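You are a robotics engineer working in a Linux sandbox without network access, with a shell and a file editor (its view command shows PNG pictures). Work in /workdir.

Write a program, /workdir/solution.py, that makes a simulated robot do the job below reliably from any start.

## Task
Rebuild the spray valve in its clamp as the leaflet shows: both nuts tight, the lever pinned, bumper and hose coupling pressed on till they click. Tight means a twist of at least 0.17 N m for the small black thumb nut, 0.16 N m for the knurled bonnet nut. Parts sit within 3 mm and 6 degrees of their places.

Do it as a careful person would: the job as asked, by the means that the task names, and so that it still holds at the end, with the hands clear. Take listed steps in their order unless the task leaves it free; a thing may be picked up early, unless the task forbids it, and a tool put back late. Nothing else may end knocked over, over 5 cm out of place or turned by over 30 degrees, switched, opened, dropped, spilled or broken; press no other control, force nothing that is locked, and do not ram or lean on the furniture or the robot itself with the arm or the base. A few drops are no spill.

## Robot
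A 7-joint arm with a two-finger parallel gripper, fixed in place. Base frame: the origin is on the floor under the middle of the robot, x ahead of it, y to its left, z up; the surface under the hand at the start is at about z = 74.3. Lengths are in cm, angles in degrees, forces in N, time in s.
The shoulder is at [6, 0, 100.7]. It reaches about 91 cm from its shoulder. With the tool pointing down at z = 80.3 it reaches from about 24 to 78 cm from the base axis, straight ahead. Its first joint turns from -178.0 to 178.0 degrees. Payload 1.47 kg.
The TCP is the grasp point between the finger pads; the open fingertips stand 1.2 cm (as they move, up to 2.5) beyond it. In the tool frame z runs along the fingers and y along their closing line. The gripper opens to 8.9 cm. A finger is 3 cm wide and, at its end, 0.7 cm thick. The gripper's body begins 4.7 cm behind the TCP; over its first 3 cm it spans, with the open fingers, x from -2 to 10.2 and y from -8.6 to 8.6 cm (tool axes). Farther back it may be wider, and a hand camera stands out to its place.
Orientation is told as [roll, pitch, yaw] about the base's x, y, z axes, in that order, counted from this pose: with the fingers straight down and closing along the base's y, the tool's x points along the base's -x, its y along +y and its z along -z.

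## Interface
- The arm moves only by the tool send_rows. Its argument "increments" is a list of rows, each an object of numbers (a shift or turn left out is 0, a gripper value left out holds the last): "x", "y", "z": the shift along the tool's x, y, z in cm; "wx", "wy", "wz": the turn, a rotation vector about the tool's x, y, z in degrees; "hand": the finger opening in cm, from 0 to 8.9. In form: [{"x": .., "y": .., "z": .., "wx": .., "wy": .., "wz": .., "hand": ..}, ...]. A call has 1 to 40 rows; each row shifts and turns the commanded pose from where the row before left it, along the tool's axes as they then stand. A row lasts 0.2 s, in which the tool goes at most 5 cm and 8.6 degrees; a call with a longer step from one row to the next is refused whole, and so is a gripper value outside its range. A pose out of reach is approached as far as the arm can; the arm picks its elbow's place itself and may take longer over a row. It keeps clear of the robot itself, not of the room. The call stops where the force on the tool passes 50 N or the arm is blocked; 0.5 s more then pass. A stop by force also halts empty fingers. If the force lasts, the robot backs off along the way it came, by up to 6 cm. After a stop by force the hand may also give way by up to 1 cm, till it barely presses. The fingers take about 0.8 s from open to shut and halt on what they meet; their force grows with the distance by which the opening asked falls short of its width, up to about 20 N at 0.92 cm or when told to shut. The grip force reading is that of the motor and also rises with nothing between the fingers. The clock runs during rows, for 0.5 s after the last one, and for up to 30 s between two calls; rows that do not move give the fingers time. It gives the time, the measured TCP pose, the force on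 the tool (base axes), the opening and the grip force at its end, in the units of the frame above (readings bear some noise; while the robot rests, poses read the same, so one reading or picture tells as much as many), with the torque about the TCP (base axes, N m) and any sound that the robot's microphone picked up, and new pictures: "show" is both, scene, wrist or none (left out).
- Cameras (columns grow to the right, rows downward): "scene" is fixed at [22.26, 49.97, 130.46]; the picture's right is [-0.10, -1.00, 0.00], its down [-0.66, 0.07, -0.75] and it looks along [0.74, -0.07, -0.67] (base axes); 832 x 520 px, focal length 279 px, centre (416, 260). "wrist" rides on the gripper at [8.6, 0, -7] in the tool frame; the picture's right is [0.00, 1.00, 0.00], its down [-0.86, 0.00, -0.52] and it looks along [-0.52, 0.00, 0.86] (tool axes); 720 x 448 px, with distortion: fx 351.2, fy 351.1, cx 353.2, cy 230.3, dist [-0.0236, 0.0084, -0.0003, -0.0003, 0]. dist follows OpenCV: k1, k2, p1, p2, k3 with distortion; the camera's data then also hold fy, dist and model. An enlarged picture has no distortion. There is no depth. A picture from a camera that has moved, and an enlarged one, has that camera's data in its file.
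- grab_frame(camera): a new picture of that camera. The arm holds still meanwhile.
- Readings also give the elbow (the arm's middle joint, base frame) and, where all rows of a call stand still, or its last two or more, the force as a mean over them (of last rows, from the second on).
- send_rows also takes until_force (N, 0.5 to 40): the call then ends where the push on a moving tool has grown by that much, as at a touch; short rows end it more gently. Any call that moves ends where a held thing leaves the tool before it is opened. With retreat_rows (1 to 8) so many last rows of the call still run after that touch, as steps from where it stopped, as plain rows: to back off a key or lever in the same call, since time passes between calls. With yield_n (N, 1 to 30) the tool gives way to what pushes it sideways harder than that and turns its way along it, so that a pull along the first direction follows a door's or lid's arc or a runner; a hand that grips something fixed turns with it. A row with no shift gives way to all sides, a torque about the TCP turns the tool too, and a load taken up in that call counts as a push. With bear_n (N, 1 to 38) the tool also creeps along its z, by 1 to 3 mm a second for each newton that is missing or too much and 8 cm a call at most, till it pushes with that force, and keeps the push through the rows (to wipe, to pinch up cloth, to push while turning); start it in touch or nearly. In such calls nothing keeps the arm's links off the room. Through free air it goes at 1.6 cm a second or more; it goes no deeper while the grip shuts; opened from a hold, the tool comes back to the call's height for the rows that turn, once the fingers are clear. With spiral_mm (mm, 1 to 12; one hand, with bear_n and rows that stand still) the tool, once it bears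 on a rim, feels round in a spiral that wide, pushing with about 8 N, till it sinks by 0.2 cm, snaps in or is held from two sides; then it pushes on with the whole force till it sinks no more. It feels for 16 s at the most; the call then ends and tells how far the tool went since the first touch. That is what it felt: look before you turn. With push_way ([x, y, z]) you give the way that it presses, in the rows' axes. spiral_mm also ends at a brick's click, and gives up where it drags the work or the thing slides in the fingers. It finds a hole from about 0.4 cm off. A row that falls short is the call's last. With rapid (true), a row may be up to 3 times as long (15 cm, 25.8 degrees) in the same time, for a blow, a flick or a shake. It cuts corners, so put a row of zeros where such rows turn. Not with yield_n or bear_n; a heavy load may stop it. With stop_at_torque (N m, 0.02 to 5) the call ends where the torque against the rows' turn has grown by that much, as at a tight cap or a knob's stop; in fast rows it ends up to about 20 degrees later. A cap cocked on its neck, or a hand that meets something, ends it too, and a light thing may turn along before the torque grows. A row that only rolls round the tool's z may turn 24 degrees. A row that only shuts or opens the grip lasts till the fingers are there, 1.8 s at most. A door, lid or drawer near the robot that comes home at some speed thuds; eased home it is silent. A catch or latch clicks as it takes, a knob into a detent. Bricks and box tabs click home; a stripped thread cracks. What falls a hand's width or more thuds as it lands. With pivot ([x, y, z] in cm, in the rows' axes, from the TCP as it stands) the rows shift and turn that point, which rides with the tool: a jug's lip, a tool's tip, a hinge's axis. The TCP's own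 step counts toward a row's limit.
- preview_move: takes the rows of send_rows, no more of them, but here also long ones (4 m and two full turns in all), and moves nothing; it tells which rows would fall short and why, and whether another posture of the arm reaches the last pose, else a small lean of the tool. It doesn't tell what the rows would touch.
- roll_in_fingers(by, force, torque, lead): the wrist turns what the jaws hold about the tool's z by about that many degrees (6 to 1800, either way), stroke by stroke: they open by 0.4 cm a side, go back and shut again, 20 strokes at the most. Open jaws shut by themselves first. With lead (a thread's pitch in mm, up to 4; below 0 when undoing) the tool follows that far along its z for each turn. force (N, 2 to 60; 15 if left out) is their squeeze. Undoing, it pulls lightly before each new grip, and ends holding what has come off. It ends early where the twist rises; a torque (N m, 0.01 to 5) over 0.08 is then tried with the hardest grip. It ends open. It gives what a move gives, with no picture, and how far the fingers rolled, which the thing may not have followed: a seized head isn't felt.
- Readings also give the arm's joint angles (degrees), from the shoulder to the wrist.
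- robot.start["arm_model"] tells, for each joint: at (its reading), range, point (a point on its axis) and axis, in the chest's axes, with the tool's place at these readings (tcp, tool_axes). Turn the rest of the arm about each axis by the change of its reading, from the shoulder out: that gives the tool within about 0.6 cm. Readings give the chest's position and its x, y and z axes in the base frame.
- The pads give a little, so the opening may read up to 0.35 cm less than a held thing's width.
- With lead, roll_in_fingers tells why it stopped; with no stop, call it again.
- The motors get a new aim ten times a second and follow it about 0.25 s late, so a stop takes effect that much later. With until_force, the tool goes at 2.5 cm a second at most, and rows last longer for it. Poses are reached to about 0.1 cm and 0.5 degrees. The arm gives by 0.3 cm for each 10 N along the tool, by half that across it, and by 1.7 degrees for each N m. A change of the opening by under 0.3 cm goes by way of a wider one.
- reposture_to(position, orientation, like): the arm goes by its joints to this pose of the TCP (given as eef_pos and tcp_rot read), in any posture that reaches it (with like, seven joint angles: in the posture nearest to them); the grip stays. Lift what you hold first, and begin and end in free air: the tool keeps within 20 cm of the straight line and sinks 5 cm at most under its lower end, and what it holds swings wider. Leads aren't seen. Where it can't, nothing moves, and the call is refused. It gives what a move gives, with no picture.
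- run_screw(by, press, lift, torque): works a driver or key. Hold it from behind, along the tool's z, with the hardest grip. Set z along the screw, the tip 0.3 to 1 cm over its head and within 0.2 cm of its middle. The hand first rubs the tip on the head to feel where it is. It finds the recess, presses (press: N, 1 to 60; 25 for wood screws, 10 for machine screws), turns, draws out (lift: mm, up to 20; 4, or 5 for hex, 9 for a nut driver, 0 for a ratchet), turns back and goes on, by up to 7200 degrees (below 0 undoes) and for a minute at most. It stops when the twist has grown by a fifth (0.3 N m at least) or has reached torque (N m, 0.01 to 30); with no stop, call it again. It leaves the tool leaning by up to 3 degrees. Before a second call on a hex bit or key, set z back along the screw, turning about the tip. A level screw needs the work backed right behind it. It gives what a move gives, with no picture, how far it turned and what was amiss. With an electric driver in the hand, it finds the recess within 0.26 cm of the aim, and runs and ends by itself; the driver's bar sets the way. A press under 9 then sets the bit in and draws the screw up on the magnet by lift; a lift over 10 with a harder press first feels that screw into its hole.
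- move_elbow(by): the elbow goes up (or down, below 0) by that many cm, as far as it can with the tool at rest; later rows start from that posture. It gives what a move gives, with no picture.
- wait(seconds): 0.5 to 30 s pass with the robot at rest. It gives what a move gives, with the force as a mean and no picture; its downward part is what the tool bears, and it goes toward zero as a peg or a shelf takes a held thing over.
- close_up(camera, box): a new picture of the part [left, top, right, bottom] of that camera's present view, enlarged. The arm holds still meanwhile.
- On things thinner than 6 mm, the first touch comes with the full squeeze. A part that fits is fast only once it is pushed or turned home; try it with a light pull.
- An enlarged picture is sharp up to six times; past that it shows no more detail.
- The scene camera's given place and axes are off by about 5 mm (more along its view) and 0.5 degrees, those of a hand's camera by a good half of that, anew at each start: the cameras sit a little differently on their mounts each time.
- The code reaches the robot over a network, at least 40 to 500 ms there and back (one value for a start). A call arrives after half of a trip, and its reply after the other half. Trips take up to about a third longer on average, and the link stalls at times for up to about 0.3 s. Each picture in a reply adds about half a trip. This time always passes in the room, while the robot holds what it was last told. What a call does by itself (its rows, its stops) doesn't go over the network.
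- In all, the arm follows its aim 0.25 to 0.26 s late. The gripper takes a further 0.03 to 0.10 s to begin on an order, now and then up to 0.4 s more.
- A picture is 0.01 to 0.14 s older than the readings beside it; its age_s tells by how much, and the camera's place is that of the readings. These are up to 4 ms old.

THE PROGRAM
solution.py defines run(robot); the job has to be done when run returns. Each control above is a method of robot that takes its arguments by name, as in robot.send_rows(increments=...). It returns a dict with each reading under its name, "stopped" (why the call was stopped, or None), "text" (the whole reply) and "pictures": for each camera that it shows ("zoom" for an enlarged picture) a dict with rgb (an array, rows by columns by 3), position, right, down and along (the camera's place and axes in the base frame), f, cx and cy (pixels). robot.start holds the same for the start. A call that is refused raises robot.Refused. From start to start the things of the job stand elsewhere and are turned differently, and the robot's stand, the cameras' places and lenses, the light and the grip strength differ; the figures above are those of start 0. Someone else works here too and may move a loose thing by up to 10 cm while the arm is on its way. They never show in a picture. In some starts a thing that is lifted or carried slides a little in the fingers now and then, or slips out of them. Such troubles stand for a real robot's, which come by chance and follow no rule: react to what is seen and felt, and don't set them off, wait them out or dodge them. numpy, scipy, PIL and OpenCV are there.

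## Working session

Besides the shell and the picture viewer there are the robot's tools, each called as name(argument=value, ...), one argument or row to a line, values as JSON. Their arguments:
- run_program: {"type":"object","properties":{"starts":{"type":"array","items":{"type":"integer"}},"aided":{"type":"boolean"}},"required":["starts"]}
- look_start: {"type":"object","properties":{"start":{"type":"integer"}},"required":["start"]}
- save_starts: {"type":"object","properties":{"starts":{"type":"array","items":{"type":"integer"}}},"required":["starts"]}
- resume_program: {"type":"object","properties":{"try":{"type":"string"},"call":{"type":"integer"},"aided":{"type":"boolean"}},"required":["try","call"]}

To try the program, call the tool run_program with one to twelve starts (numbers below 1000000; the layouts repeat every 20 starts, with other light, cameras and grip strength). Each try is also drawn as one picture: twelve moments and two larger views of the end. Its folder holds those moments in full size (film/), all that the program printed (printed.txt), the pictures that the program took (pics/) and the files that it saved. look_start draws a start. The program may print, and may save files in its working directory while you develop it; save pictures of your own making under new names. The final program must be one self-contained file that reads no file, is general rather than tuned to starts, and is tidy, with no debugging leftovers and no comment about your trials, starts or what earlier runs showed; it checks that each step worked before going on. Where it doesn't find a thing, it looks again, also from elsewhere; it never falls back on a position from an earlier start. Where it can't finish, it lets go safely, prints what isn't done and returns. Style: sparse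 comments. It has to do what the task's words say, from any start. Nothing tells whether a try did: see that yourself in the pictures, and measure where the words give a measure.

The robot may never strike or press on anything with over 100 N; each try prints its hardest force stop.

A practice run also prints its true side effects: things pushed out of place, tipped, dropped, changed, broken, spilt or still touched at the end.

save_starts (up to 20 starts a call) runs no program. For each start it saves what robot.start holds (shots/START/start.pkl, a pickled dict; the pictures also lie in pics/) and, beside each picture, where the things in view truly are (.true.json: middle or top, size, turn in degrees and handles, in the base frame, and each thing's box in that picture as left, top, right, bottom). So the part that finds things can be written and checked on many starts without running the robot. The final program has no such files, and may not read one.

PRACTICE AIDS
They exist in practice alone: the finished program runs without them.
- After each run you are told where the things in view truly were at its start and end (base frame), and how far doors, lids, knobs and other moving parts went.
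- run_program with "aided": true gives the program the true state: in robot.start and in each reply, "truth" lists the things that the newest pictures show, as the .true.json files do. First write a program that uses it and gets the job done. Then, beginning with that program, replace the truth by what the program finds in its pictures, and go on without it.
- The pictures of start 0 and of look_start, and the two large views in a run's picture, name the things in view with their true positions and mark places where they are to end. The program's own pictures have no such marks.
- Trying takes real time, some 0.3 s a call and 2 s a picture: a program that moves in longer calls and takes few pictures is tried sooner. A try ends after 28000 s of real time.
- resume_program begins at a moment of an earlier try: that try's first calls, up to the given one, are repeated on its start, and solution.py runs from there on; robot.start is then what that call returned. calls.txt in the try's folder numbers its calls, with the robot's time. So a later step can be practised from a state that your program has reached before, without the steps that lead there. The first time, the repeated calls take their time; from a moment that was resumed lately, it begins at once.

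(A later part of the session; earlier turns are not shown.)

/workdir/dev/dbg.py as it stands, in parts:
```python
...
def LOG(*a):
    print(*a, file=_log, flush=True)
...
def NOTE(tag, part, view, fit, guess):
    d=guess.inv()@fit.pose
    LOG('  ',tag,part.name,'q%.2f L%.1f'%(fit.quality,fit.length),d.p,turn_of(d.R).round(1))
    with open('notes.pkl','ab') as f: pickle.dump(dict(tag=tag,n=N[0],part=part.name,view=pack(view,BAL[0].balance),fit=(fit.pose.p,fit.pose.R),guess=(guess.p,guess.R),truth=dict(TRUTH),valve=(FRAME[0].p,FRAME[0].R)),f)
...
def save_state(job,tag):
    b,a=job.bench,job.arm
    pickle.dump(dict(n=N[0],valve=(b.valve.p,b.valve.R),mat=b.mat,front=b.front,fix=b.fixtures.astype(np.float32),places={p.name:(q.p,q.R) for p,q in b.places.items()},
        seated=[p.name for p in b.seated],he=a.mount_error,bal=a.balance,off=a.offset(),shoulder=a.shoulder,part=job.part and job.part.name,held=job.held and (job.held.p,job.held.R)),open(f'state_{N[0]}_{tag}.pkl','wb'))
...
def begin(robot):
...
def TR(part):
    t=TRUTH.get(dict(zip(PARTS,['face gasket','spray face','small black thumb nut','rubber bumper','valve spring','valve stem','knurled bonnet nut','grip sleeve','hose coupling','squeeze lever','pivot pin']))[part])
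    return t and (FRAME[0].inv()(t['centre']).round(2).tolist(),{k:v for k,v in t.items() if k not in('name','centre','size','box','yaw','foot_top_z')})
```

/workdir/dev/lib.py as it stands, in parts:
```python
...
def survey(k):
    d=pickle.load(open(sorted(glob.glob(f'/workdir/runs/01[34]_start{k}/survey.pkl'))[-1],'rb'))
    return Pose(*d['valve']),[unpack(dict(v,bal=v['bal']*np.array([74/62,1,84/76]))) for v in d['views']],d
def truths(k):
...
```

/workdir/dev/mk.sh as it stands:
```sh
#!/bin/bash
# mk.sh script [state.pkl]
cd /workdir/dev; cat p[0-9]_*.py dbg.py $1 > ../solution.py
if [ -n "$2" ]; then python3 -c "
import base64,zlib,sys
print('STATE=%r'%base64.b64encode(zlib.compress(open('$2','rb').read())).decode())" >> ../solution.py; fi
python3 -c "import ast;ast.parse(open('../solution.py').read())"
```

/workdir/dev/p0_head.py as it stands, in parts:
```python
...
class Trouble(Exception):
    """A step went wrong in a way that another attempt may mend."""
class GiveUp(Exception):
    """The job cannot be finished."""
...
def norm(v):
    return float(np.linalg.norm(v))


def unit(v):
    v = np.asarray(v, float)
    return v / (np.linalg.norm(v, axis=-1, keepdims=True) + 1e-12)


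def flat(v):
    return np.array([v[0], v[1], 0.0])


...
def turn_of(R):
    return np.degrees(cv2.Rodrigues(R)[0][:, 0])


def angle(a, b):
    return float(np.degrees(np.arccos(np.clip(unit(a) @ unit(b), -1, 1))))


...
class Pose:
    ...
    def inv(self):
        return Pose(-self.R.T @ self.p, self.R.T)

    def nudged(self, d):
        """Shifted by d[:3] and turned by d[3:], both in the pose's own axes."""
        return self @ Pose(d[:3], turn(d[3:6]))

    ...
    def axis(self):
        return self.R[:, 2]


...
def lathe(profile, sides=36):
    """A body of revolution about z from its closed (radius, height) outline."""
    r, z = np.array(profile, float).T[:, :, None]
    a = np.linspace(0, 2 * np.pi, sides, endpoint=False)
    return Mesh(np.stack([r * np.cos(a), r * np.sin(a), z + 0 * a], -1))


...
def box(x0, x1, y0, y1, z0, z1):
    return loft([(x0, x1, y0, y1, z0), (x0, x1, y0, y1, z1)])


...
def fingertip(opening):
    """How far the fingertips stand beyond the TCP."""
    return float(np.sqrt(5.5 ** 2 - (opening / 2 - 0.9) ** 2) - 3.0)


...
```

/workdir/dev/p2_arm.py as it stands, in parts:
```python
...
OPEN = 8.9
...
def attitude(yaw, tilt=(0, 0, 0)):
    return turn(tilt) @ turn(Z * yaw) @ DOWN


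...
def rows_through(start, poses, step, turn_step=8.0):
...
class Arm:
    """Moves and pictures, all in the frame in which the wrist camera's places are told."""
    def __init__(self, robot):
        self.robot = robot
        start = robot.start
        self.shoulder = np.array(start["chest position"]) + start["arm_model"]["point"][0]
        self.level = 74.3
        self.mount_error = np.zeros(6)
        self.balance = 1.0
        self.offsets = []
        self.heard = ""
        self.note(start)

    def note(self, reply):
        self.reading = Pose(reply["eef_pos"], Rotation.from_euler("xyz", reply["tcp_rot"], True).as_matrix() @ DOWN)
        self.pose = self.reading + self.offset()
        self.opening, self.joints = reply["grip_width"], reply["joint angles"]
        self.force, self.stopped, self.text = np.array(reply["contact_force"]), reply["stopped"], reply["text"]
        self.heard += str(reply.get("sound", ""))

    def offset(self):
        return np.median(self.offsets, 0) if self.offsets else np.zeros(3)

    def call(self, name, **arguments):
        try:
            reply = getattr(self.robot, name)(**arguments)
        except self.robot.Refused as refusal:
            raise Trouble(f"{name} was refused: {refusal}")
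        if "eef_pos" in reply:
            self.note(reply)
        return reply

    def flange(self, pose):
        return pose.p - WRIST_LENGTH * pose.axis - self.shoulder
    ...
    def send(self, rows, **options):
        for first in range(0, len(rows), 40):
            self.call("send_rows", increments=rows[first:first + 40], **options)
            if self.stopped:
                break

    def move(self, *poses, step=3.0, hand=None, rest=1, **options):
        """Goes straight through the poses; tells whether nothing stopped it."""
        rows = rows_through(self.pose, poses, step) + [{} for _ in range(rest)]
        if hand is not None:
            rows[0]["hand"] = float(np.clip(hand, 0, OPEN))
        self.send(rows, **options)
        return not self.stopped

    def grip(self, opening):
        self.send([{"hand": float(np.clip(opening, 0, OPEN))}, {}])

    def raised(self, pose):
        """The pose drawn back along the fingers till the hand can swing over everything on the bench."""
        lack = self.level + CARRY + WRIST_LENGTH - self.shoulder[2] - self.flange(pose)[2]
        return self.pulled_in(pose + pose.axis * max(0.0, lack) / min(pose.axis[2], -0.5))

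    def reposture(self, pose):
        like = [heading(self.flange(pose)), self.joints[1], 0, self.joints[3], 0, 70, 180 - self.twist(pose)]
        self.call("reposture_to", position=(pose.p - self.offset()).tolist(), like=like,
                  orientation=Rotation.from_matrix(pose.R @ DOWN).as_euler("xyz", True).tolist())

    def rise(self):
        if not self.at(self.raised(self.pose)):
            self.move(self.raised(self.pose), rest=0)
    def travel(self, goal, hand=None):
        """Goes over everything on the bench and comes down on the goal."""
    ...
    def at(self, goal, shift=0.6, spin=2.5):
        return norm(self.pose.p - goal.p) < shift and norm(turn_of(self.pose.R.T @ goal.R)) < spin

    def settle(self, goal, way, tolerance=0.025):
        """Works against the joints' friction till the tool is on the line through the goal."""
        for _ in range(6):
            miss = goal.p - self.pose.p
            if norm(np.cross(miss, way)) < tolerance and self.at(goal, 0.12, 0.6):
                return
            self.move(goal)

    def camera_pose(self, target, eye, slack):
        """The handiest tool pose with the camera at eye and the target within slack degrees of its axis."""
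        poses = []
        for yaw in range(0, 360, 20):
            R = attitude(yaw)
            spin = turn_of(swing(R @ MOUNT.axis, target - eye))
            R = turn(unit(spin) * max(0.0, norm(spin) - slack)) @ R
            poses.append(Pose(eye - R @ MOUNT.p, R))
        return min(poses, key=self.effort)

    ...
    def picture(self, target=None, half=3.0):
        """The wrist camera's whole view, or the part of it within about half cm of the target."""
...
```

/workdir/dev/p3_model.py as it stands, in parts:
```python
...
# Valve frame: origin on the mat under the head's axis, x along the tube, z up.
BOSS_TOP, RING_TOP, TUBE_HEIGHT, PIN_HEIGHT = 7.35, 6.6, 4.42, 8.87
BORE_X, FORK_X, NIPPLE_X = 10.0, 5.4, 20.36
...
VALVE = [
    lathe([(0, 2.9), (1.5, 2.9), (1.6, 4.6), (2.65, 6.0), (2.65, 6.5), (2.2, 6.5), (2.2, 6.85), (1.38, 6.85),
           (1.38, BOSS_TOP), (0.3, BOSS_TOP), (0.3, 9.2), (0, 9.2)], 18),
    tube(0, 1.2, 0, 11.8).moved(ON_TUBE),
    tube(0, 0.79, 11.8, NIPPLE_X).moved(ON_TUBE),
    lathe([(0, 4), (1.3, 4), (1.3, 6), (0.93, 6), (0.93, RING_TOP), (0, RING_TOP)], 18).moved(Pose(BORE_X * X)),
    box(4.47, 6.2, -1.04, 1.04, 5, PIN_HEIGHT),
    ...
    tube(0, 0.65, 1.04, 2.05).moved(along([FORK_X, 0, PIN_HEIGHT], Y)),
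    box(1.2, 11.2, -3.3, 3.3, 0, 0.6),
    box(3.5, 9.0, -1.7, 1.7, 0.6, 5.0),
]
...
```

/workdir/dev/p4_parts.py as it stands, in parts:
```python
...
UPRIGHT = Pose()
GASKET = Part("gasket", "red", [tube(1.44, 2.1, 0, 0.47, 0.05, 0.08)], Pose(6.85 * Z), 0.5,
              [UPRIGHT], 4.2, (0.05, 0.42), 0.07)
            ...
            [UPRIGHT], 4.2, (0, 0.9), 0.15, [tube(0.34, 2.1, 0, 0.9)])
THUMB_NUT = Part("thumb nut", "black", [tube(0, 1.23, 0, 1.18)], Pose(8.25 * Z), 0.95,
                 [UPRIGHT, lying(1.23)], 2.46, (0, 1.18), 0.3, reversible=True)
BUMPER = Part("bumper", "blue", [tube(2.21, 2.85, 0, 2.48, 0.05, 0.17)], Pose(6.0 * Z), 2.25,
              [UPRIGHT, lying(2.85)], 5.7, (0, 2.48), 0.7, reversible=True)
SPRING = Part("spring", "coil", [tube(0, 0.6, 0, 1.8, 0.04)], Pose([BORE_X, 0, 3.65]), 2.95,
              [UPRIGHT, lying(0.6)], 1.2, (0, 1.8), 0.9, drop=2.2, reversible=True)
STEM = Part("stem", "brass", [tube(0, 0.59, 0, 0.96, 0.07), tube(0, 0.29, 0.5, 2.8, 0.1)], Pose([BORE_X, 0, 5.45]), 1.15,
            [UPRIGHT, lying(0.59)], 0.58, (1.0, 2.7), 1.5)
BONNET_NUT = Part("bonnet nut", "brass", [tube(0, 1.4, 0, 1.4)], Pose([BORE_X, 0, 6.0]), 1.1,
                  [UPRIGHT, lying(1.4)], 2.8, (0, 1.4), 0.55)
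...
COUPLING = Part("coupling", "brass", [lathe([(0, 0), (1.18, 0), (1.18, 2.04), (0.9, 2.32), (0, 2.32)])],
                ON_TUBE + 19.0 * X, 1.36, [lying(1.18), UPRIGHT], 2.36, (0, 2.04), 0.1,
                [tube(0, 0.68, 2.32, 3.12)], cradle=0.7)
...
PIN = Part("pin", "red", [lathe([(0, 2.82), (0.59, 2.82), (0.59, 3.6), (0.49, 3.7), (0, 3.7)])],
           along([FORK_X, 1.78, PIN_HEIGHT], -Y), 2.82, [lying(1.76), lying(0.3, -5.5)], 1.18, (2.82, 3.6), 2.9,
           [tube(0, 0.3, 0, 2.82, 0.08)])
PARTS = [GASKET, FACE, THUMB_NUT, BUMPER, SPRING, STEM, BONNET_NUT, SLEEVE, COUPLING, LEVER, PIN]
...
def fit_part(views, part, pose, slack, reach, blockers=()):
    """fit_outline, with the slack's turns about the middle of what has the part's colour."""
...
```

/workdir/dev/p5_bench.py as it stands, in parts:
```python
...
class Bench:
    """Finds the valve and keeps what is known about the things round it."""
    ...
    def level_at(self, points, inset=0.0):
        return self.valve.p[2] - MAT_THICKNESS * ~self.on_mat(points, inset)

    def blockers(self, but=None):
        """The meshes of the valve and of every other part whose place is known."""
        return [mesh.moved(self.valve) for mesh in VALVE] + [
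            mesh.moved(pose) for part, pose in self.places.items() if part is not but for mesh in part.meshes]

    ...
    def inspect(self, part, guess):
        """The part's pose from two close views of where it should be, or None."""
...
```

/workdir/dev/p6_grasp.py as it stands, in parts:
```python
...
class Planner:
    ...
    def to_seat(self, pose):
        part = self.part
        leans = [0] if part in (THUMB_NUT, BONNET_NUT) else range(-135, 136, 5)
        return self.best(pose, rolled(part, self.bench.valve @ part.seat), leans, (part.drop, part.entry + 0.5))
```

```bash
cd /workdir; cat > dev/lg.sh <<'EOF'
#!/bin/bash
# lg.sh run from [to]
awk -v a=$2 -v b=${3:-99999} '{ if ($1+0>0) n=$1+0; if (n>=a && n<=b) print }' /workdir/runs/$1/log.txt | grep -v -E '^[0-9]+ close_up|^(time|eef_pos|tcp_rot|contact_force|moment|grip_width|gripper_force|joint angles|elbow|chest)' | sed -e "s/ {position.*} \[/ [/" -e "s/{'mean force'[^}]*}//" -e 's/  */ /g' -e 's/\[ /[/g' | if [ -z "$J" ]; then sed -E 's/ \[(-?[0-9]+, ){6}-?[0-9]+\]//'; else cat; fi | cut -c1-${W:-230}
EOF
chmod +x dev/lg.sh; dev/lg.sh 017_start17 52;
```

```text
located [-10.05 -13.96 0.94] 0.4227046957517631 ([-10.11, -14.09, 1.01], {'tilt': 0})
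53 76.9 repo [-10.14 -14.05 15.54] 179.9 [0.1 -0.2] F [0.2 -0.2 -0.6] Mz 0.01 w 8.85 0.0 
54 78.7 send {6} [-10.06 -13.95 4.28] 179.9 [0.5 -0.5] F [-0.3 0.6 -0.5] Mz 0.0 w 5.6 0.1 
 pre gasket q0.74 L19.8 [0.01 -0. 0. ] [0. 0. 0.]
56 80.3 send {2, until_force: 5} [-10.07 -14. 3.38] 179.9 [-0. -0.4] F [0.7 -0.3 0.9] Mz 0.01 w 5.6 0.1 
57 81.5 send {3, until_force: 5} [-10.09 -13.94 3.16] 179.9 [0.5 -0.2] F [-0.3 0. 0.3] Mz -0.02 w 5.6 0.0 
58 83.0 send {2} [-10.08 -13.95 3.15] 179.9 [0.5 -0.2] F [-0.8 -0.4 -0.4] Mz -0.03 w 4.19 27.5 
59 84.7 send {5} [-10.09 -13.94 6.23] 179.9 [0.5 -0.2] F [0. 0.8 0. ] Mz 0.01 w 4.19 28.2 
 held gasket q0.50 L11.5 [0.05 -0.01 0.07] [-0.3 -0.7 -0. ]
61 86.4 send {4} [-10.08 -14.02 15.43] 179.9 [0.4 -0.2] F [0.9 0.4 -0.9] Mz -0.02 w 4.19 28.3 
62 88.2 repo [-0.02 0.03 15.5 ] -140.3 [0.1 0.2] F [-0.1 -0.3 -0.1] Mz -0.02 w 4.19 27.8 
63 89.5 send {3} [-0.02 -0.06 13.82] -139.8 [0.1 -0.2] F [0.4 0.2 0.2] Mz -0.01 w 4.19 27.6 
 held gasket q0.54 L12.3 [0.05 -0.02 0.07] [-0.4 -0.5 -0. ]
 held gasket q0.59 L13.5 [-0.03 -0.01 0.03] [-0.4 0.2 -0. ]
66 91.3 send {3} [-0.02 -0.07 10.03] -139.8 [-0.1 -0.7] F [0.4 -0.2 0.4] Mz -0.01 w 4.19 28.0 
67 92.4 send {2} [-0. 0.06 9.97] -140.3 [-0.1 -0.7] F [-0.4 0. 0.2] Mz -0.03 w 4.19 27.5 
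68 93.4 send {2} [0.03 -0.03 10.06] -140.3 [-0.1 -0.7] F [-1.1 -1.5 0.6] Mz 0.01 w 4.19 28.3 
69 94.5 send {2} [0.03 -0.02 10.07] -139.8 [-0.1 -0.7] F [-0.6 -0.6 -0.3] Mz 0.02 w 4.19 27.7 
70 95.5 send {2} [-0. 0.1 10.05] -139.9 [0.5 -0.5] F [-0. -0.1 -0.3] Mz 0.03 w 4.19 27.3 
71 96.5 send {2} [-0. -0.01 9.93] -140.3 [-0.1 -0.8] F [-0.2 -0.8 -1.3] Mz -0.01 w 4.19 28.1 
 held gasket q0.59 L13.3 [-0.03 0.01 0.03] [-0.4 0. 0. ]
73 98.9 send {7, until_force: 4} [0.01 0.01 9.32] -139.8 [-0.2 -0.7] F [-0.6 0.2 0.6] Mz 0.02 w 4.19 28.0 stopped in row 7: the force on the tool changed by as much as was asked; the commanded pose now lies on the row's line, as f
short 0.09710359600697949
74 100.1 send {2} [0.01 0.01 9.32] -139.8 [-0.1 -0.8] F [-0.3 0.3 0.6] Mz 0.05 w 5.07 0.1 
75 101.4 send {3} [0.01 0.02 13.28] -139.8 [-0.1 -0.7] F [-0.2 0.5 0.3] Mz 0.0 w 5.07 0.1 
([0.04, -0.19, 7.31], {'tilt': 0})
== spray face
77 103.3 send {1} [-0.03 0.03 15.61] -139.8 [-0.1 -0.7] F [-1. 0.6 0.6] Mz -0.02 w 5.07 0.0 
78 104.9 repo [-16.87 -16.38 15.99] -114.9 [0.1 -0.7] F [-0.4 0.6 1. ] Mz -0.01 w 5.07 0.0 
79 106.1 send {3} [-16.9 -16.31 15.95] -114.9 [0. -0.4] F [0.1 -0.6 -0.6] Mz 0.01 w 8.87 0.1 
81 108.0 repo [-4.06 -29.25 15.96] -155.4 [0.5 0. ] F [0.6 -0.4 1.1] Mz -0.01 w 8.87 0.1 
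located [-9.98 -22.05 0.47] 0.1356335989330552 ([-9.99, -22.15, 0.11], {'tilt': 0})
83 112.0 repo [-10.08 -21.6 15.58] -80.1 [-4.7 -0.8] F [0.6 0.1 -0.1] Mz 0.0 w 8.87 0.1 
84 113.9 send {6} [-9.88 -22.65 3.89] -80.2 [-4.8 -0.8] F [-0.8 -0.6 -0.4] Mz -0.01 w 5.6 0.0 
 pre spray face q1.00 L10.8 [0.05 0.03 0.01] [0. 0. 0.]
86 115.6 send {2, until_force: 5} [-9.86 -22.7 2.51] -80.1 [-4.7 -0.8] F [0.4 -0.1 -1.2] Mz -0.03 w 5.6 0.0 
87 116.8 send {3, until_force: 5} [-9.88 -22.69 2.24] -80.1 [-4.7 -0.8] F [-0.6 -0.1 1.3] Mz 0.02 w 5.6 0.1 
88 118.5 send {2} [-9.88 -22.69 2.25] -80.1 [-4.7 -0.8] F [0.1 -0.4 -0.2] Mz 0.0 w 4.17 27.6 
89 120.1 send {5} [-9.93 -22.52 5.25] -80.1 [-4.7 -0.8] F [0.2 0.9 0.5] Mz -0.03 w 4.17 27.6 
 held spray face q1.00 L10.8 [0.06 -0.01 -0. ] [-0. -0. 0.]
91 121.8 send {4} [-10.08 -21.53 15.62] -80.2 [-4.7 -0.8] F [0.4 0.2 0.6] Mz 0.01 w 4.17 27.6 
92 123.7 repo [-0.45 -0.41 15.84] -140.0 [-3.3 4. ] F [0.2 -0.1 -0.5] Mz 0.0 w 4.17 27.9 
 held spray face q1.00 L10.8 [0.06 -0.01 -0. ] [-0. -0. 0.]
94 125.2 send {3} [-0.5 -0.44 12.2 ] -140.3 [-2.9 3.5] F [-0. -0.8 -0.2] Mz -0.01 w 4.17 27.5 
95 126.3 send {2} [-0.5 -0.43 12.21] -140.3 [-3.2 4. ] F [0.9 1. 0.1] Mz -0.01 w 4.17 27.6 
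 held spray face q1.00 L10.8 [0.06 -0.01 -0.01] [-0. -0.1 0. ]
97 129.8 send {14, until_force: 4} [-0.48 -0.38 10.06] -139.8 [-3.2 4. ] F [-0.3 0.7 0.3] Mz -0.01 w 4.17 27.6 stopped in row 13: the force on the tool changed by as much as was asked; the commanded pose now lies on the row's line
short 0.03900440447875653
98 131.4 send {2} [-0.45 -0.33 10.07] -139.8 [-3.7 3.8] F [-0.3 0. 0.2] Mz 0.03 w 5.09 0.0 
99 132.7 send {3} [-0.23 -0.1 14.11] -139.7 [-3.4 3.8] F [0.2 0.9 0. ] Mz -0.01 w 5.09 0.1 
([0.04, -0.05, 8.01], {'tilt': 0})
== thumb nut
101 134.6 send {1} [-0.16 -0.02 15.62] -139.7 [-3.4 3.8] F [-0.4 -0.7 -1. ] Mz -0.02 w 5.09 0.1 
102 135.7 repo [-11.62 3.51 16.02] -114.9 [-0.2 -0.6] F [0.1 -0.5 -0.2] Mz 0.0 w 5.09 0.0 
103 136.9 send {3} [-11.57 3.53 15.99] -114.9 [-0.1 -0.5] F [0.9 0.6 0.5] Mz 0.06 w 8.88 0.0 
105 139.4 repo [-2.86 -10. 16. ] 164.8 [0.3 -0.1] F [0.2 0.8 0.2] Mz 0.04 w 8.88 0.0 
located [-4.49 -2.22 0.43] 2.8493288658209317 ([-4.49, -2.3, 0.61], {'tilt': 0})
107 146.2 repo [-4.39 -2.97 15.55] 30.0 [2.8 0.6] F [0. 0.3 0.2] Mz 0.0 w 8.88 0.0 
108 148.0 send {6} [-4.42 -2.4 4.42] 30.0 [2.7 0.1] F [-1.3 -0.7 0.4] Mz 0.04 w 3.85 0.0 
 pre thumb nut q0.74 L9.8 [0.18 0.02 -0.12] [0. 0. 0.]
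110 149.7 send {2, until_force: 5} [-4.39 -2.36 2.91] 30.0 [2.8 0.5] F [0.3 0.7 -0.6] Mz 0.0 w 3.85 0.0 
111 150.8 send {2} [-4.53 -2.29 2.97] 30.1 [2.9 0.5] F [0.5 0.4 -0.7] Mz 0.0 w 3.85 0.1 
112 151.8 send {2} [-4.38 -2.46 2.94] 30.0 [2.9 0.5] F [-0.3 0.4 0. ] Mz 0.01 w 3.85 0.0 
113 152.8 send {2} [-4.44 -2.34 3.06] 30.1 [2.9 0.5] F [0. 0.6 -0.6] Mz 0.01 w 3.85 0.0 
114 154.3 send {4, until_force: 5} [-4.56 -2.3 2.63] 30.1 [2.4 0.4] F [0.4 -0.3 0.1] Mz 0.01 w 3.85 0.1 
115 155.7 send {2} [-4.55 -2.31 2.62] 30.1 [2.4 0.4] F [-0.3 0.6 0.3] Mz -0.01 w 2.47 28.3 
116 157.2 send {4} [-4.6 -2.46 5.59] 30.1 [2.4 0.3] F [-0.9 0.2 -0.2] Mz 0.0 w 2.47 28.2 
 held thumb nut q0.85 L7.6 [0.15 -0.02 -0.08] [-0.1 1. -0. ]
118 158.9 send {4} [-4.59 -2.82 15.48] 30.1 [2.4 0.3] F [-0.1 -0.6 -0.5] Mz 0.01 w 2.47 27.9 
119 163.0 repo [0.09 0.06 16.03] -139.9 [-0.1 -0.1] F [0.4 -0.5 -0.5] Mz 0.02 w 2.47 28.2 
 held thumb nut q0.93 L8.4 [0.15 -0.01 -0.09] [-0.1 1.3 -0. ]
121 164.5 send {3} [-0.03 -0.04 12.27] -140.4 [0.1 -0.1] F [-0.4 0. 0.4] Mz -0.01 w 2.47 27.9 
122 165.5 send {2} [0.04 0.09 12.25] -139.9 [0.1 -0.1] F [-0.7 -1.3 -0.1] Mz -0.03 w 2.47 27.4 
123 166.6 send {2} [0.07 0.07 12.34] -139.9 [-0.2 0.4] F [0.8 -0.5 0.6] Mz -0.02 w 2.47 28.1 
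 held thumb nut q0.89 L7.8 [0.15 -0.02 -0.09] [-0.1 0.9 0. ]
125 168.7 send {9, until_force: 4} [0.02 0.07 11.61] -140.3 [-0.2 -0.1] F [0. 1.3 0.5] Mz 0.02 w 2.44 28.2 stopped in row 6: the force on the tool changed by as much as was asked; the commanded pose now lies on the row's line, as 
short 0.5731674187599638
126 217.7 roll {by: 720, lead: 1, torque: 0.22} [0.02 0.01 11.42] -140.5 [0.3 0.5] F [-0.3 0.3 0.3] Mz -0.02 w 3.75 0.1 
mean force: [-0.08, 0.25, 0.07]
fingers rolled: 720.0
strokes: 6
([-0.03, -0.12, 9.41], {'tilt': 0})
128 267.6 roll {by: 720, lead: 1, torque: 0.22} [0.05 -0. 11.16] -140.6 [0.6 1.4] F [0.1 0.7 0.8] Mz -0.02 w 3.75 0.0 
mean force: [-0.07, 0.06, -0.07]
fingers rolled: 720.0
strokes: 6
([-0.03, -0.12, 9.21], {'tilt': 0})
130 326.1 roll {by: 720, lead: 1, torque: 0.22} [0.04 0.01 11.04] -110.9 [0.8 1.4] F [0.1 0.4 -0.2] Mz -0.01 w 3.75 0.1 the twist at the wrist rose to the torque asked for 
mean force: [0.56, -0.1, -0.03]
fingers rolled: 690.0
strokes: 7
stopped: the twist at the wrist rose to the torque asked for
([-0.03, -0.12, 9.01], {'tilt': 0})
132 327.6 send {3} [0.07 -0.1 15.05] -110.9 [0.9 1.4] F [0.4 0.1 1. ] Mz 0.04 w 3.75 0.0 
([-0.03, -0.12, 9.01], {'tilt': 0})
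```

```bash
cd /workdir; dev/lg.sh 017_start7 112; dev/lg.sh 017_start15 88
```

```text
112 153.9 send {6} [-2.64 -13.47 4.47] -60.0 [-2.3 -1.2] F [-0.7 -0. -0.2] Mz -0.01 w 3.83 0.0 
 pre thumb nut q0.71 L9.4 [0.04 0.05 -0.04] [0. 0. 0.]
114 155.7 send {2, until_force: 5} [-2.5 -13.44 2.94] -60.0 [-2.3 -1.3] F [0.3 0.6 -0.3] Mz 0.0 w 3.83 0.1 
115 156.7 send {2} [-2.62 -13.46 2.96] -60.0 [-2.7 -1.5] F [-0.1 -0.8 -0.5] Mz 0.01 w 3.83 0.1 
116 157.7 send {2} [-2.5 -13.54 2.96] -60.0 [-2.3 -1.3] F [-0.5 0.5 -0.2] Mz 0.03 w 3.83 0.0 
117 158.7 send {2} [-2.5 -13.47 2.92] -60.0 [-2.3 -1.3] F [0.5 -0.5 1. ] Mz 0.03 w 3.83 0.0 
118 159.9 send {3, until_force: 5} [-2.52 -13.48 2.61] -60.0 [-2.7 -1.5] F [-0.6 0.3 1. ] Mz 0.01 w 3.83 0.0 
119 161.3 send {2} [-2.51 -13.48 2.61] -60.0 [-2.7 -1.5] F [-1.6 -0. 0.2] Mz 0.04 w 2.47 27.8 
120 162.7 send {4} [-2.6 -13.36 5.61] -60.0 [-2.7 -1.5] F [0.6 -0.3 -0.4] Mz -0.02 w 2.47 27.7 
 held thumb nut q0.95 L8.4 [0.14 0.01 -0.13] [0. 3.3 -0. ]
122 164.4 send {4} [-2.94 -12.96 15.49] -60.0 [-2.7 -1.5] F [-0.2 -0.8 0. ] Mz 0.0 w 0.0 20.6 
123 165.2 repo [-2.94 -12.93 15.51] -60.0 [-2.7 -1.5] F [0.3 0.7 -0.4] Mz -0.02 w 0.0 21.0 the held thing left the tool; the commanded pose is now the measured one 
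88 123.6 repo [12.99 4.37 15.51] -90.0 [5. -0.2] F [-1. -0. -0.1] Mz 0.03 w 8.9 0.1 
89 125.5 send {6} [13.24 5.32 4.3 ] -90.0 [5. 0.4] F [0.5 -0.1 0.5] Mz 0.03 w 5.61 0.1 
 pre spray face q1.00 L10.8 [0.01 0.01 -0.03] [0. 0. 0.]
91 127.2 send {2, until_force: 5} [12.92 5.48 2.8 ] -90.1 [4.8 -0.1] F [0.7 0.6 0.3] Mz 0.0 w 5.61 0.0 
92 128.3 send {2} [13.07 5.55 2.85] -90.1 [5.3 -0.3] F [-0.9 0.1 0.2] Mz -0.01 w 5.61 0.0 
93 129.4 send {2} [13.04 5.46 2.82] -89.5 [5. 0.4] F [-0.1 0.4 0.7] Mz 0.0 w 5.61 0.0 
94 130.5 send {2} [13.03 5.46 2.82] -90.1 [4.9 -0.1] F [-0.4 1.1 -0.4] Mz 0.0 w 5.61 0.2 
95 132.0 send {4, until_force: 5} [13.08 5.58 2.53] -90.1 [4.9 -0.1] F [-0.6 -0.2 0.9] Mz -0.02 w 5.61 0.0 
96 133.4 send {2} [13.07 5.58 2.54] -90.1 [4.9 -0.1] F [0.4 -0.1 -0.2] Mz 0.01 w 4.16 27.3 
97 135.1 send {5} [13.03 5.19 5.44] -90.1 [4.9 -0.1] F [-0.4 -0. -0.1] Mz 0.0 w 4.16 27.5 
 held spray face q1.00 L10.8 [0.01 0.01 -0.03] [-0. 0.2 0. ]
99 137.1 send {4} [13.08 4.31 15.48] -90.1 [4.8 -0.1] F [-0.1 -0.6 -0.1] Mz -0.02 w 4.16 27.6 
100 138.6 repo [9.57 3.47 15.44] -104.7 [4.3 -0.3] F [-2.6 -0.1 0. ] Mz -0.02 w 0.0 20.1 the held thing left the tool; the commanded pose is now the measured one {'heard': 'thud'}
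```

```bash
cd /workdir/dev; cat > d5.py <<'EOF'
def run(robot):
    arm=Arm(robot)
    g=Pose([52,30,90],attitude(200))
    arm.level=60; arm.reposture(g); C=[g]
    def go(*ps,step=3,rest=1,**o):
        rows=rows_through(C[0],ps,step)+[{}]*rest; arm.call('send_rows',increments=rows,**o); C[0]=ps[-1]
    rad=unit(flat(g.p-arm.shoulder)); tan=np.cross(Z,rad); B=np.array([rad,tan,Z])
    def e(): return np.round(np.r_[B@(arm.reading.p-C[0].p)*100,B@turn_of(arm.reading.R@C[0].R.T)*10]).astype(int).tolist()
    print('repo',e())
    for name,d in (('rad',rad),('tan',tan),('z',-Z)):
        out=[]
        for k in range(8):
            go(C[0]+d*0.04); out.append(e())
        print(name,out)
        go(g+Z*2,g)
    for name,d in (('z1',Z),('z1r',Z+rad*.6+tan*.6),('z3',3*Z)):
        out=[]
        for k in range(5):
            go(g+d,g); out.append(e())
        print(name,out)
    out=[]
    for k in range(4):
        go(g+Z*.5+-Z*0,(g+Z*.3).nudged([0,0,0,1.5,1.5,1.5]),g); out.append(e())
    print('wig',out)
    out=[]
    for k in range(8):
        go(C[0]+-Z*.25,step=.13); out.append(e())
    print('down',out)
    out=[]
    for k in range(4):
        arm.call('wait',seconds=2); out.append(e())
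    print('wait',out)
    out=[]
    for k in range(5):
        arm.reposture(g+Z*.5*(k%2)); C[0]=g+Z*.5*(k%2); out.append(e())
    print('repo',out)
EOF
./mk.sh d5.py
```

```text
(no output)
```

run_program(
  starts=[7],
  aided=true,
)

```text
start 7: the program ran to its end; ended at 82 s after 64 calls; force stops 0; side effects: none; picture: runs/018_start7/film.png
truly, at the start (base frame, cm): face gasket middle [35.6, 39.2, 75.3], turned -45.0 degrees; spray face middle [52.6, 21.4, 74.7], turned -50.0 degrees; valve spring middle [47.7, 16.8, 74.9], turned 54.0 degrees; valve stem middle [54.2, 7.7, 75.4], turned -164.0 degrees; grip sleeve middle [67.4, 15.1, 75.6], turned 45.0 degrees; squeeze lever middle [75.5, 11.5, 74.6], turned -141.0 degrees; pivot pin middle [58.1, 17.7, 76.1], turned -45.0 degrees; small black thumb nut middle [41.3, 34.1, 74.9], turned -124.0 degrees; rubber bumper middle [57.9, 50.1, 75.5], turned -129.0 degrees; knurled bonnet nut middle [53.1, 29.4, 75.0], turned 24.0 degrees; hose coupling middle [62.9, 9.2, 75.5], turned -135.0 degrees
truly, at the end (base frame, cm): face gasket middle [35.6, 39.2, 75.3], turned -45.0 degrees; spray face middle [52.6, 21.4, 74.7], turned -50.0 degrees; valve spring middle [47.7, 16.8, 74.9], turned 54.0 degrees; valve stem middle [54.2, 7.7, 75.4], turned -164.0 degrees; grip sleeve middle [67.4, 15.1, 75.6], turned 45.0 degrees; squeeze lever middle [75.5, 11.5, 74.6], turned -141.0 degrees; pivot pin middle [58.1, 17.7, 76.1], turned -45.0 degrees; small black thumb nut middle [41.3, 34.1, 74.9], turned -124.0 degrees; rubber bumper middle [57.9, 50.1, 75.5], turned -129.0 degrees; knurled bonnet nut middle [53.1, 29.4, 75.0], turned 24.0 degrees; hose coupling middle [62.9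, 9.2, 75.5], turned -135.0 degrees; spray valve leaflet middle [74.5, 53.9, 87.3], turned -45.0 degrees
repo [-3, 5, -3, -1, -2, -1]
rad [[-5, 3, -1, -1, -2, -1], [0, 2, 0, -1, -2, -1], [-5, 2, 0, -1, -2, -1], [-9, 2, 0, -1, -2, -1], [2, -3, 0, -1, -2, -1], [-3, -2, 1, -1, -2, -1], [2, 6, 1, -1, -2, -1], [-1, 5, 2, -1, -2, -1]]
tan [[9, -1, -2, 0, -1, -1], [4, 6, -1, 0, -1, -1], [5, 1, -2, 0, -1, -1], [5, -3, -2, 0, -1, -1], [-2, 1, 1, 0, -1, -1], [-1, -4, 0, 0, -1, -1], [7, -1, -3, 0, -1, -1], [3, 2, -1, 0, -1, -1]]
z [[1, -3, -4, 0, -1, -1], [2, -2, 1, 0, -1, -1], [2, -2, 5, 0, -1, -1], [-1, -5, -3, 0, -1, -1], [0, -5, 2, 0, -1, -1], [-1, -5, -4, 0, -1, -1], [0, -5, 2, 0, -1, -1], [0, -5, -5, 0, -1, -1]]
z1 [[3, 4, 1, 0, -1, -1], [3, 4, 1, 0, -1, -1], [4, 4, 1, 0, -1, -1], [-1, 4, -3, 0, -1, -1], [-1, 2, -4, 0, -1, -1]]
z1r [[0, 4, -6, 0, -1, -1], [0, 6, 3, 0, -1, -1], [8, 3, -3, 0, -1, -1], [3, 1, -2, 0, -1, -1], [1, 3, 5, 0, -1, -1]]
z3 [[0, 0, -2, 0, -1, -1], [-6, 4, -4, 0, -1, -1], [-6, 9, -5, 0, -1, -1], [-1, 4, -3, 0, -1, -1], [4, -3, -6, 0, -1, -1]]
wig [[3, -3, 3, -2, 0, 0], [2, 3, 4, -2, 1, 0], [2, 0, 7, 0, -1, 1], [1, 2, 6, -1, 0, 0]]
down [[-1, 1, 4, -1, 1, 0], [-2, 1, 5, -1, 1, 0], [1, 2, 3, -1, 1, 0], [2, 0, 8, -1, 1, 0], [5, 3, 7, -1, 1, 0], [4, 0, 8, -1, 1, 0], [0, -1, 7, -1, 1, 0], [1, -1, 10, -1, 1, 0]]
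wait [[1, 0, 11, -1, 1, 0], [1, 0, 11, -1, 1, 0], [1, 0, 11, -1, 1, 0], [1, 0, 11, -1, 1, 0]]
repo [[0, 5, 0, -1, 0, 0], [-3, 2, 0, -1, 1, 0], [-1, -1, -2, -1, 1, 0], [-3, 3, -1, -1, 1, 0], [4, 2, -2, -1, 1, 0]]
```

```bash
cd /workdir/dev; cat > d5.py <<'EOF'
def run(robot):
    robot.start.setdefault('arm_model',dict(point=[[6.,0,0]]))
    robot.start.setdefault('chest position',[0,0,100.7])
    def go(rows,**o):
        r=robot.send_rows(increments=rows,**o); t=[t for t in r.get('truth',[]) if 'black' in t['name']]
        return r
    r=go([{'hand':0},{}])
    for k in range(14):
        r=go([{'wz':3},{},{}],show='wrist'); t=[t for t in r.get('truth',[]) if 'black' in t['name']]
        print(r['tcp_rot'][2],r['moment'][2],r['grip_width'],t and t[0]['yaw'],r.get('heard'),end=' | ')
    r=go([{'hand':3.7},{}]); r=go([{'wz':-21},{'wz':-21}])
    for tq in (.3,.4,.6):
        r=robot.roll_in_fingers(by=60,lead=1,torque=tq); print(); print(r['text'].split('chest axes')[1][50:], r.get('heard'))
        r=go([{}],show='wrist'); print([t['yaw'] for t in r.get('truth',[]) if 'black' in t['name']],r['tcp_rot'])
EOF
cp d5.py ../solution.py; tail -4 ../runs/017_start17/calls.txt | cut -c1-200
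```

```text
130 326.1 s roll_in_fingers
131 326.3 s close_up
132 327.6 s send_rows
133 327.7 s close_up
```

resume_program(
  try="017_start17",
  call=130,
  aided=true,
)

```text
start 17: the program ran to its end; ended at 381 s after 23 calls; force stops 0; side effects: none; picture: runs/019_start17/film.png
truly, at the start (base frame, cm): face gasket middle [35.6, 39.2, 75.3], turned -45.0 degrees; spray face middle [30.0, 33.4, 74.4], turned -7.0 degrees; grip sleeve middle [67.4, 15.1, 75.6], turned 45.0 degrees; squeeze lever middle [53.7, 24.7, 74.9], turned -109.0 degrees; pivot pin middle [58.1, 17.7, 76.1], turned -45.0 degrees; small black thumb nut middle [47.9, 43.6, 74.9], turned -53.0 degrees; rubber bumper middle [44.5, 37.2, 75.5], turned -124.0 degrees; knurled bonnet nut middle [60.1, 13.6, 75.0], turned -76.0 degrees; hose coupling middle [62.9, 9.2, 75.5], turned -135.0 degrees
truly, at the end (base frame, cm): face gasket middle [52.7, 42.0, 81.5], turned -10.0 degrees; spray face middle [52.6, 42.0, 82.2], turned -75.0 degrees; valve spring middle [44.7, 48.3, 75.2], turned -114.0 degrees; valve stem middle [67.8, 42.0, 75.7], turned -50.0 degrees; grip sleeve middle [67.4, 15.1, 75.6], turned 45.0 degrees; squeeze lever middle [53.7, 24.7, 74.9], turned -109.0 degrees; small black thumb nut middle [52.6, 42.0, 83.3], turned 81.0 degrees; rubber bumper middle [44.5, 37.2, 75.5], turned -124.0 degrees; knurled bonnet nut middle [60.1, 13.6, 75.0], turned -76.0 degrees; hose coupling middle [62.9, 9.2, 75.5], turned -135.0 degrees; spray valve leaflet middle [77.1, 57.1, 87.3], turned -45.0 degrees
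-164.0 0.09 2.4 121.0 None | -167.0 0.01 2.45 119.0 None | -170.0 0.1 2.45 116.0 None | -172.7 0.14 2.45 113.0 None | -175.9 0.09 2.45 110.0 None | -178.8 0.12 2.45 108.0 None | 178.1 0.11 2.45 105.0 None | 175.3 0.19 2.45 102.0 None | 172.1 0.1 2.45 99.0 None | 169.3 0.11 2.45 97.0 None | 166.3 0.09 2.45 94.0 None | 163.4 0.14 2.45 92.0 None | 160.1 0.17 2.45 89.0 None | 157.3 0.18 2.45 87.0 None | 
0]]
fingers rolled: 2.0
strokes: 2
stopped: the twist at the wrist rose to the torque asked for None
[84.0] [-0.9, -0.3, -172.8]

0]]
fingers rolled: 60.0
strokes: 1 None
[82.0] [-0.3, -1.1, 127.1]

0]]
fingers rolled: 60.0
strokes: 1 None
[81.0] [0.7, -0.7, 67.0]
```

```bash
cd /workdir/dev; python3 - <<'EOF'
s=open('p3_model.py').read()
s=s.replace("BOSS_TOP, RING_TOP, TUBE_HEIGHT, PIN_HEIGHT = 7.35, 6.6, 4.42, 8.87","BOSS_TOP, RING_TOP, TUBE_HEIGHT, PIN_HEIGHT = 7.5, 6.75, 4.57, 9.02")
s=s.replace('''    lathe([(0, 2.9), (1.5, 2.9), (1.6, 4.6), (2.65, 6.0), (2.65, 6.5), (2.2, 6.5), (2.2, 6.85), (1.38, 6.85),
           (1.38, BOSS_TOP), (0.3, BOSS_TOP), (0.3, 9.2), (0, 9.2)], 18),''','''    lathe([(0, 3.05), (1.5, 3.05), (1.6, 4.75), (2.65, 6.15), (2.65, 6.65), (2.2, 6.65), (2.2, 7), (1.38, 7),
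           (1.38, BOSS_TOP), (0.3, BOSS_TOP), (0.3, 9.35), (0, 9.35)], 18),''')
s=s.replace("(1.3, 6), (0.93, 6)","(1.3, 6.1), (0.93, 6.1)").replace("box(1.2, 11.2, -3.3, 3.3, 0, 0.6)","box(1.2, 11.2, -3.3, 3.3, 0, 0.7)").replace("1.7, 0.6, 5.0)","1.7, 0.7, 5.1)")
open('p3_model.py','w').write(s)
s=open('p4_parts.py').read()
s=s.replace("Pose(6.85 * Z)","Pose(7 * Z)").replace("Pose(8.25 * Z), 0.95","Pose(8.4 * Z), 0.95").replace("Pose(6.0 * Z), 2.25","Pose(6.15 * Z), 2.25").replace("0, 3.65]","0, 3.8]").replace("0, 5.45]","0, 5.6]").replace("[BORE_X, 0, 6.0]","[BORE_X, 0, 6.15]")
open('p4_parts.py','w').write(s)
s=open('lib.py').read()
s=s.replace("return Pose(*d['valve']),[unpack","return Pose(*d['valve'])+-0.15*Z,[unpack")
open('lib.py','w').write(s)

s=open('p2_arm.py').read()
s=s.replace('''        self.note(start)

''','''        self.note(start)
        self.aim = self.reading

''')
s=s.replace('''self.heard += str(reply.get("sound", ""))''','''self.heard += str(reply.get("heard", ""))''')
s=s.replace('''        if "eef_pos" in reply:
            self.note(reply)
        return reply
''','''        if "eef_pos" in reply:
            self.note(reply)
            self.aim = self.reading
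        return reply
''')
a=s.index("    def move(self"); b=s.index("    def raised(")
s=s[:a]+'''    def move(self, *poses, step=3.0, hand=None, rest=1, **options):
        """Goes straight through the poses; tells whether nothing stopped it."""
        rows = rows_through(self.aim + self.offset(), poses, step) + [{} for _ in range(rest)]
        if hand is not None:
            rows[0]["hand"] = float(np.clip(hand, 0, OPEN))
        self.send(rows, **options)
        if not self.stopped and self.at(poses[-1], 0.3, 1.5) and set(options) <= {"until_force"}:
            self.aim = poses[-1] + -self.offset()
        return not self.stopped

    def grip(self, opening):
        aim = self.aim
        self.send([{"hand": float(np.clip(opening, 0, OPEN))}, {}])
        if not self.stopped:
            self.aim = aim

'''+s[b:]
s=s.replace('''.as_euler("xyz", True).tolist())
''','''.as_euler("xyz", True).tolist())
        if not self.stopped:
            self.aim = pose + -self.offset()
''')
a=s.index("    def settle("); b=s.index("    def camera_pose(")
s=s[:a]+'''    def settle(self, goal, way, point=3 * Z, tolerance=0.035):
        """Works against the joints' friction till the tool's point is on its line; gives the shift that this took."""
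        shift = np.zeros(3)
        for _ in range(6):
            miss = goal(point) - self.pose(point)
            miss -= way * (miss @ way)
            if norm(miss) < tolerance or self.stopped:
                break
            shift += 0.5 * miss
            self.move(goal + shift)
        return shift

'''+s[b:]
open('p2_arm.py','w').write(s)
EOF
rm -rf st
cat > p7_job.py <<'EOF'
# ---------------------------------------------------------------- the job

class Job:
    def __init__(self, robot):
        self.arm = Arm(robot)
        self.bench = Bench(self.arm)
        self.part = self.held = None

    def locate(self, part):
        bench = self.bench
        for shift in ((0, 0), (4, 3), (-4, -3)):
            fit = bench.inspect(part, bench.places[part]) if part in bench.places else None
            if fit:
                bench.places[part] = fit.pose
                return fit.pose
            bench.survey(shift)
        raise GiveUp(f"the {part.name} was not found")

    def pick(self, part, plan):
        arm, bench = self.arm, self.bench
        tool = plan.start @ plan.grasp
        height = fingertip(plan.opening) - (tool.inv() @ plan.start)(part.points)[:, 2].min()
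        arm.travel(tool + -tool.axis * (height + 1.0), hand=plan.opening)
        view = arm.picture(plan.start(part.centre), part.radius + 1.2)
        fit = fit_part([view], part, plan.start, [0.2] * 3 + [0] * 3, 0.3, bench.blockers(part))
        NOTE('pre', part, view, fit, plan.start)
        arm.move(tool, until_force=5)
        if not arm.at(tool, 0.25):
            raise Trouble(f"the fingers met something near the {part.name}")
        arm.grip(0)
        if not -0.5 < arm.opening - part.width < 0.15:
            raise Trouble(f"the fingers did not close on the {part.name}")
        self.part, self.held = part, arm.pose.inv() @ plan.start
        self.held = Pose(self.held.p * [1, 0, 1], plan.grasp.R.T)
        self.measure()
        if part is PIN:
            self.carry(arm.move, arm.pose + plan.start.axis * 3.3, step=0.5)
        self.carry(arm.move, arm.pose + -arm.pose.axis * 3, step=1)
        del bench.places[part]

    def carry(self, move, *poses, **options):
        arm, part = self.arm, self.part
        try:
            move(*poses, **options)
        finally:
            if arm.opening < part.width / 2 or "left the tool" in str(arm.stopped):
                below = arm.pose(self.held(part.centre))
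                below[2] = self.bench.level_at(below)
                self.bench.places[part] = Pose(below, self.bench.valve.R) @ part.rests[0]
                self.part = None
                raise Trouble(f"the {part.name} slipped out")

    def measure(self):
        arm, part = self.arm, self.part
        pose = arm.pose @ self.held
        view = arm.picture(pose(part.centre), part.radius + 0.8)
        fit = fit_part([view], part, view.tool @ self.held, [0.3, 0.03, 0.15, 0.5, 5, 0.5], 0.3)
        NOTE('held', part, view, fit, view.tool @ self.held)
        return view.tool.inv() @ fit.pose

    def tool_at(self, goal, short):
        return goal @ (self.held.inv() + short * Z)

    def short_of(self, goal):
        return float((goal.inv() @ self.arm.pose @ self.held).p[2])
EOF
cat > d4.py <<'EOF'
def run(robot):
    job=begin(robot); arm,b=job.arm,job.bench
    for part in PARTS[:LAST]:
      if part in b.seated: continue
      save_state(job,part.name.replace(' ','')); LOG('==',part.name)
      for attempt in range(3):
       try:
        pose=job.locate(part); LOG('located',b.valve.inv()(tc(part,pose)),angle(pose.axis,Z),TR(part))
        plan=Planner(b,part).to_seat(pose)
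        job.pick(part,plan); job.measure()
        up=Z*3*(abs(plan.goal.axis[2])<.5)
        job.carry(arm.travel,job.tool_at(plan.goal,part.entry+(0.6 if up.any() else 4))+up)
        job.measure()
        save_state(job,'over')
        t=job.tool_at(plan.goal,part.entry+0.3); job.carry(arm.move,t); sh=arm.settle(t,plan.goal.axis,job.held.p); job.measure()
        arm.move(job.tool_at(plan.goal,part.drop or -0.3)+sh,until_force=4,step=0.25)
        LOG('short',job.short_of(plan.goal)); print(part.name,round(job.short_of(plan.goal),2),end='; ')
        save_state(job,'on')
        if part in (BUMPER,COUPLING):
            for f in (8,8,8):
                arm.move(job.tool_at(plan.goal,-1.0)+sh,until_force=f,step=0.1); LOG('short',job.short_of(plan.goal),arm.heard)
                if 'click' in arm.heard: break
            arm.heard=''
        if part in (THUMB_NUT,BONNET_NUT):
            for _ in range(3):
                r=arm.call('roll_in_fingers',by=1440,lead=1,torque=0.2); LOG(r['text']); arm.picture(plan.goal.p,3); LOG(TR(part))
                if arm.stopped: break
            for _ in range(4):
                r=arm.call('roll_in_fingers',by=40,lead=1,torque=0.3); LOG(r['text'])
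        else: arm.grip(part.width+0.9)
        arm.move(arm.pose+-arm.pose.axis*4); arm.picture(plan.goal(part.centre),part.radius+2); LOG(TR(part))
        job.part=job.held=None; b.places[part]=b.valve@part.seat; b.seated.append(part)
        break
       except Trouble as e:
        print(e); LOG('TROUBLE',e); arm.call('wait',seconds=1); arm.picture(); LOG(TR(part))
    save_state(job,'end')
def tc(part,pose):
    p=np.concatenate([m.points for m in part.meshes]); return pose((p.min(0)+p.max(0))/2)
LAST=7
EOF
./mk.sh d4.py
```

```text
(no output)
```

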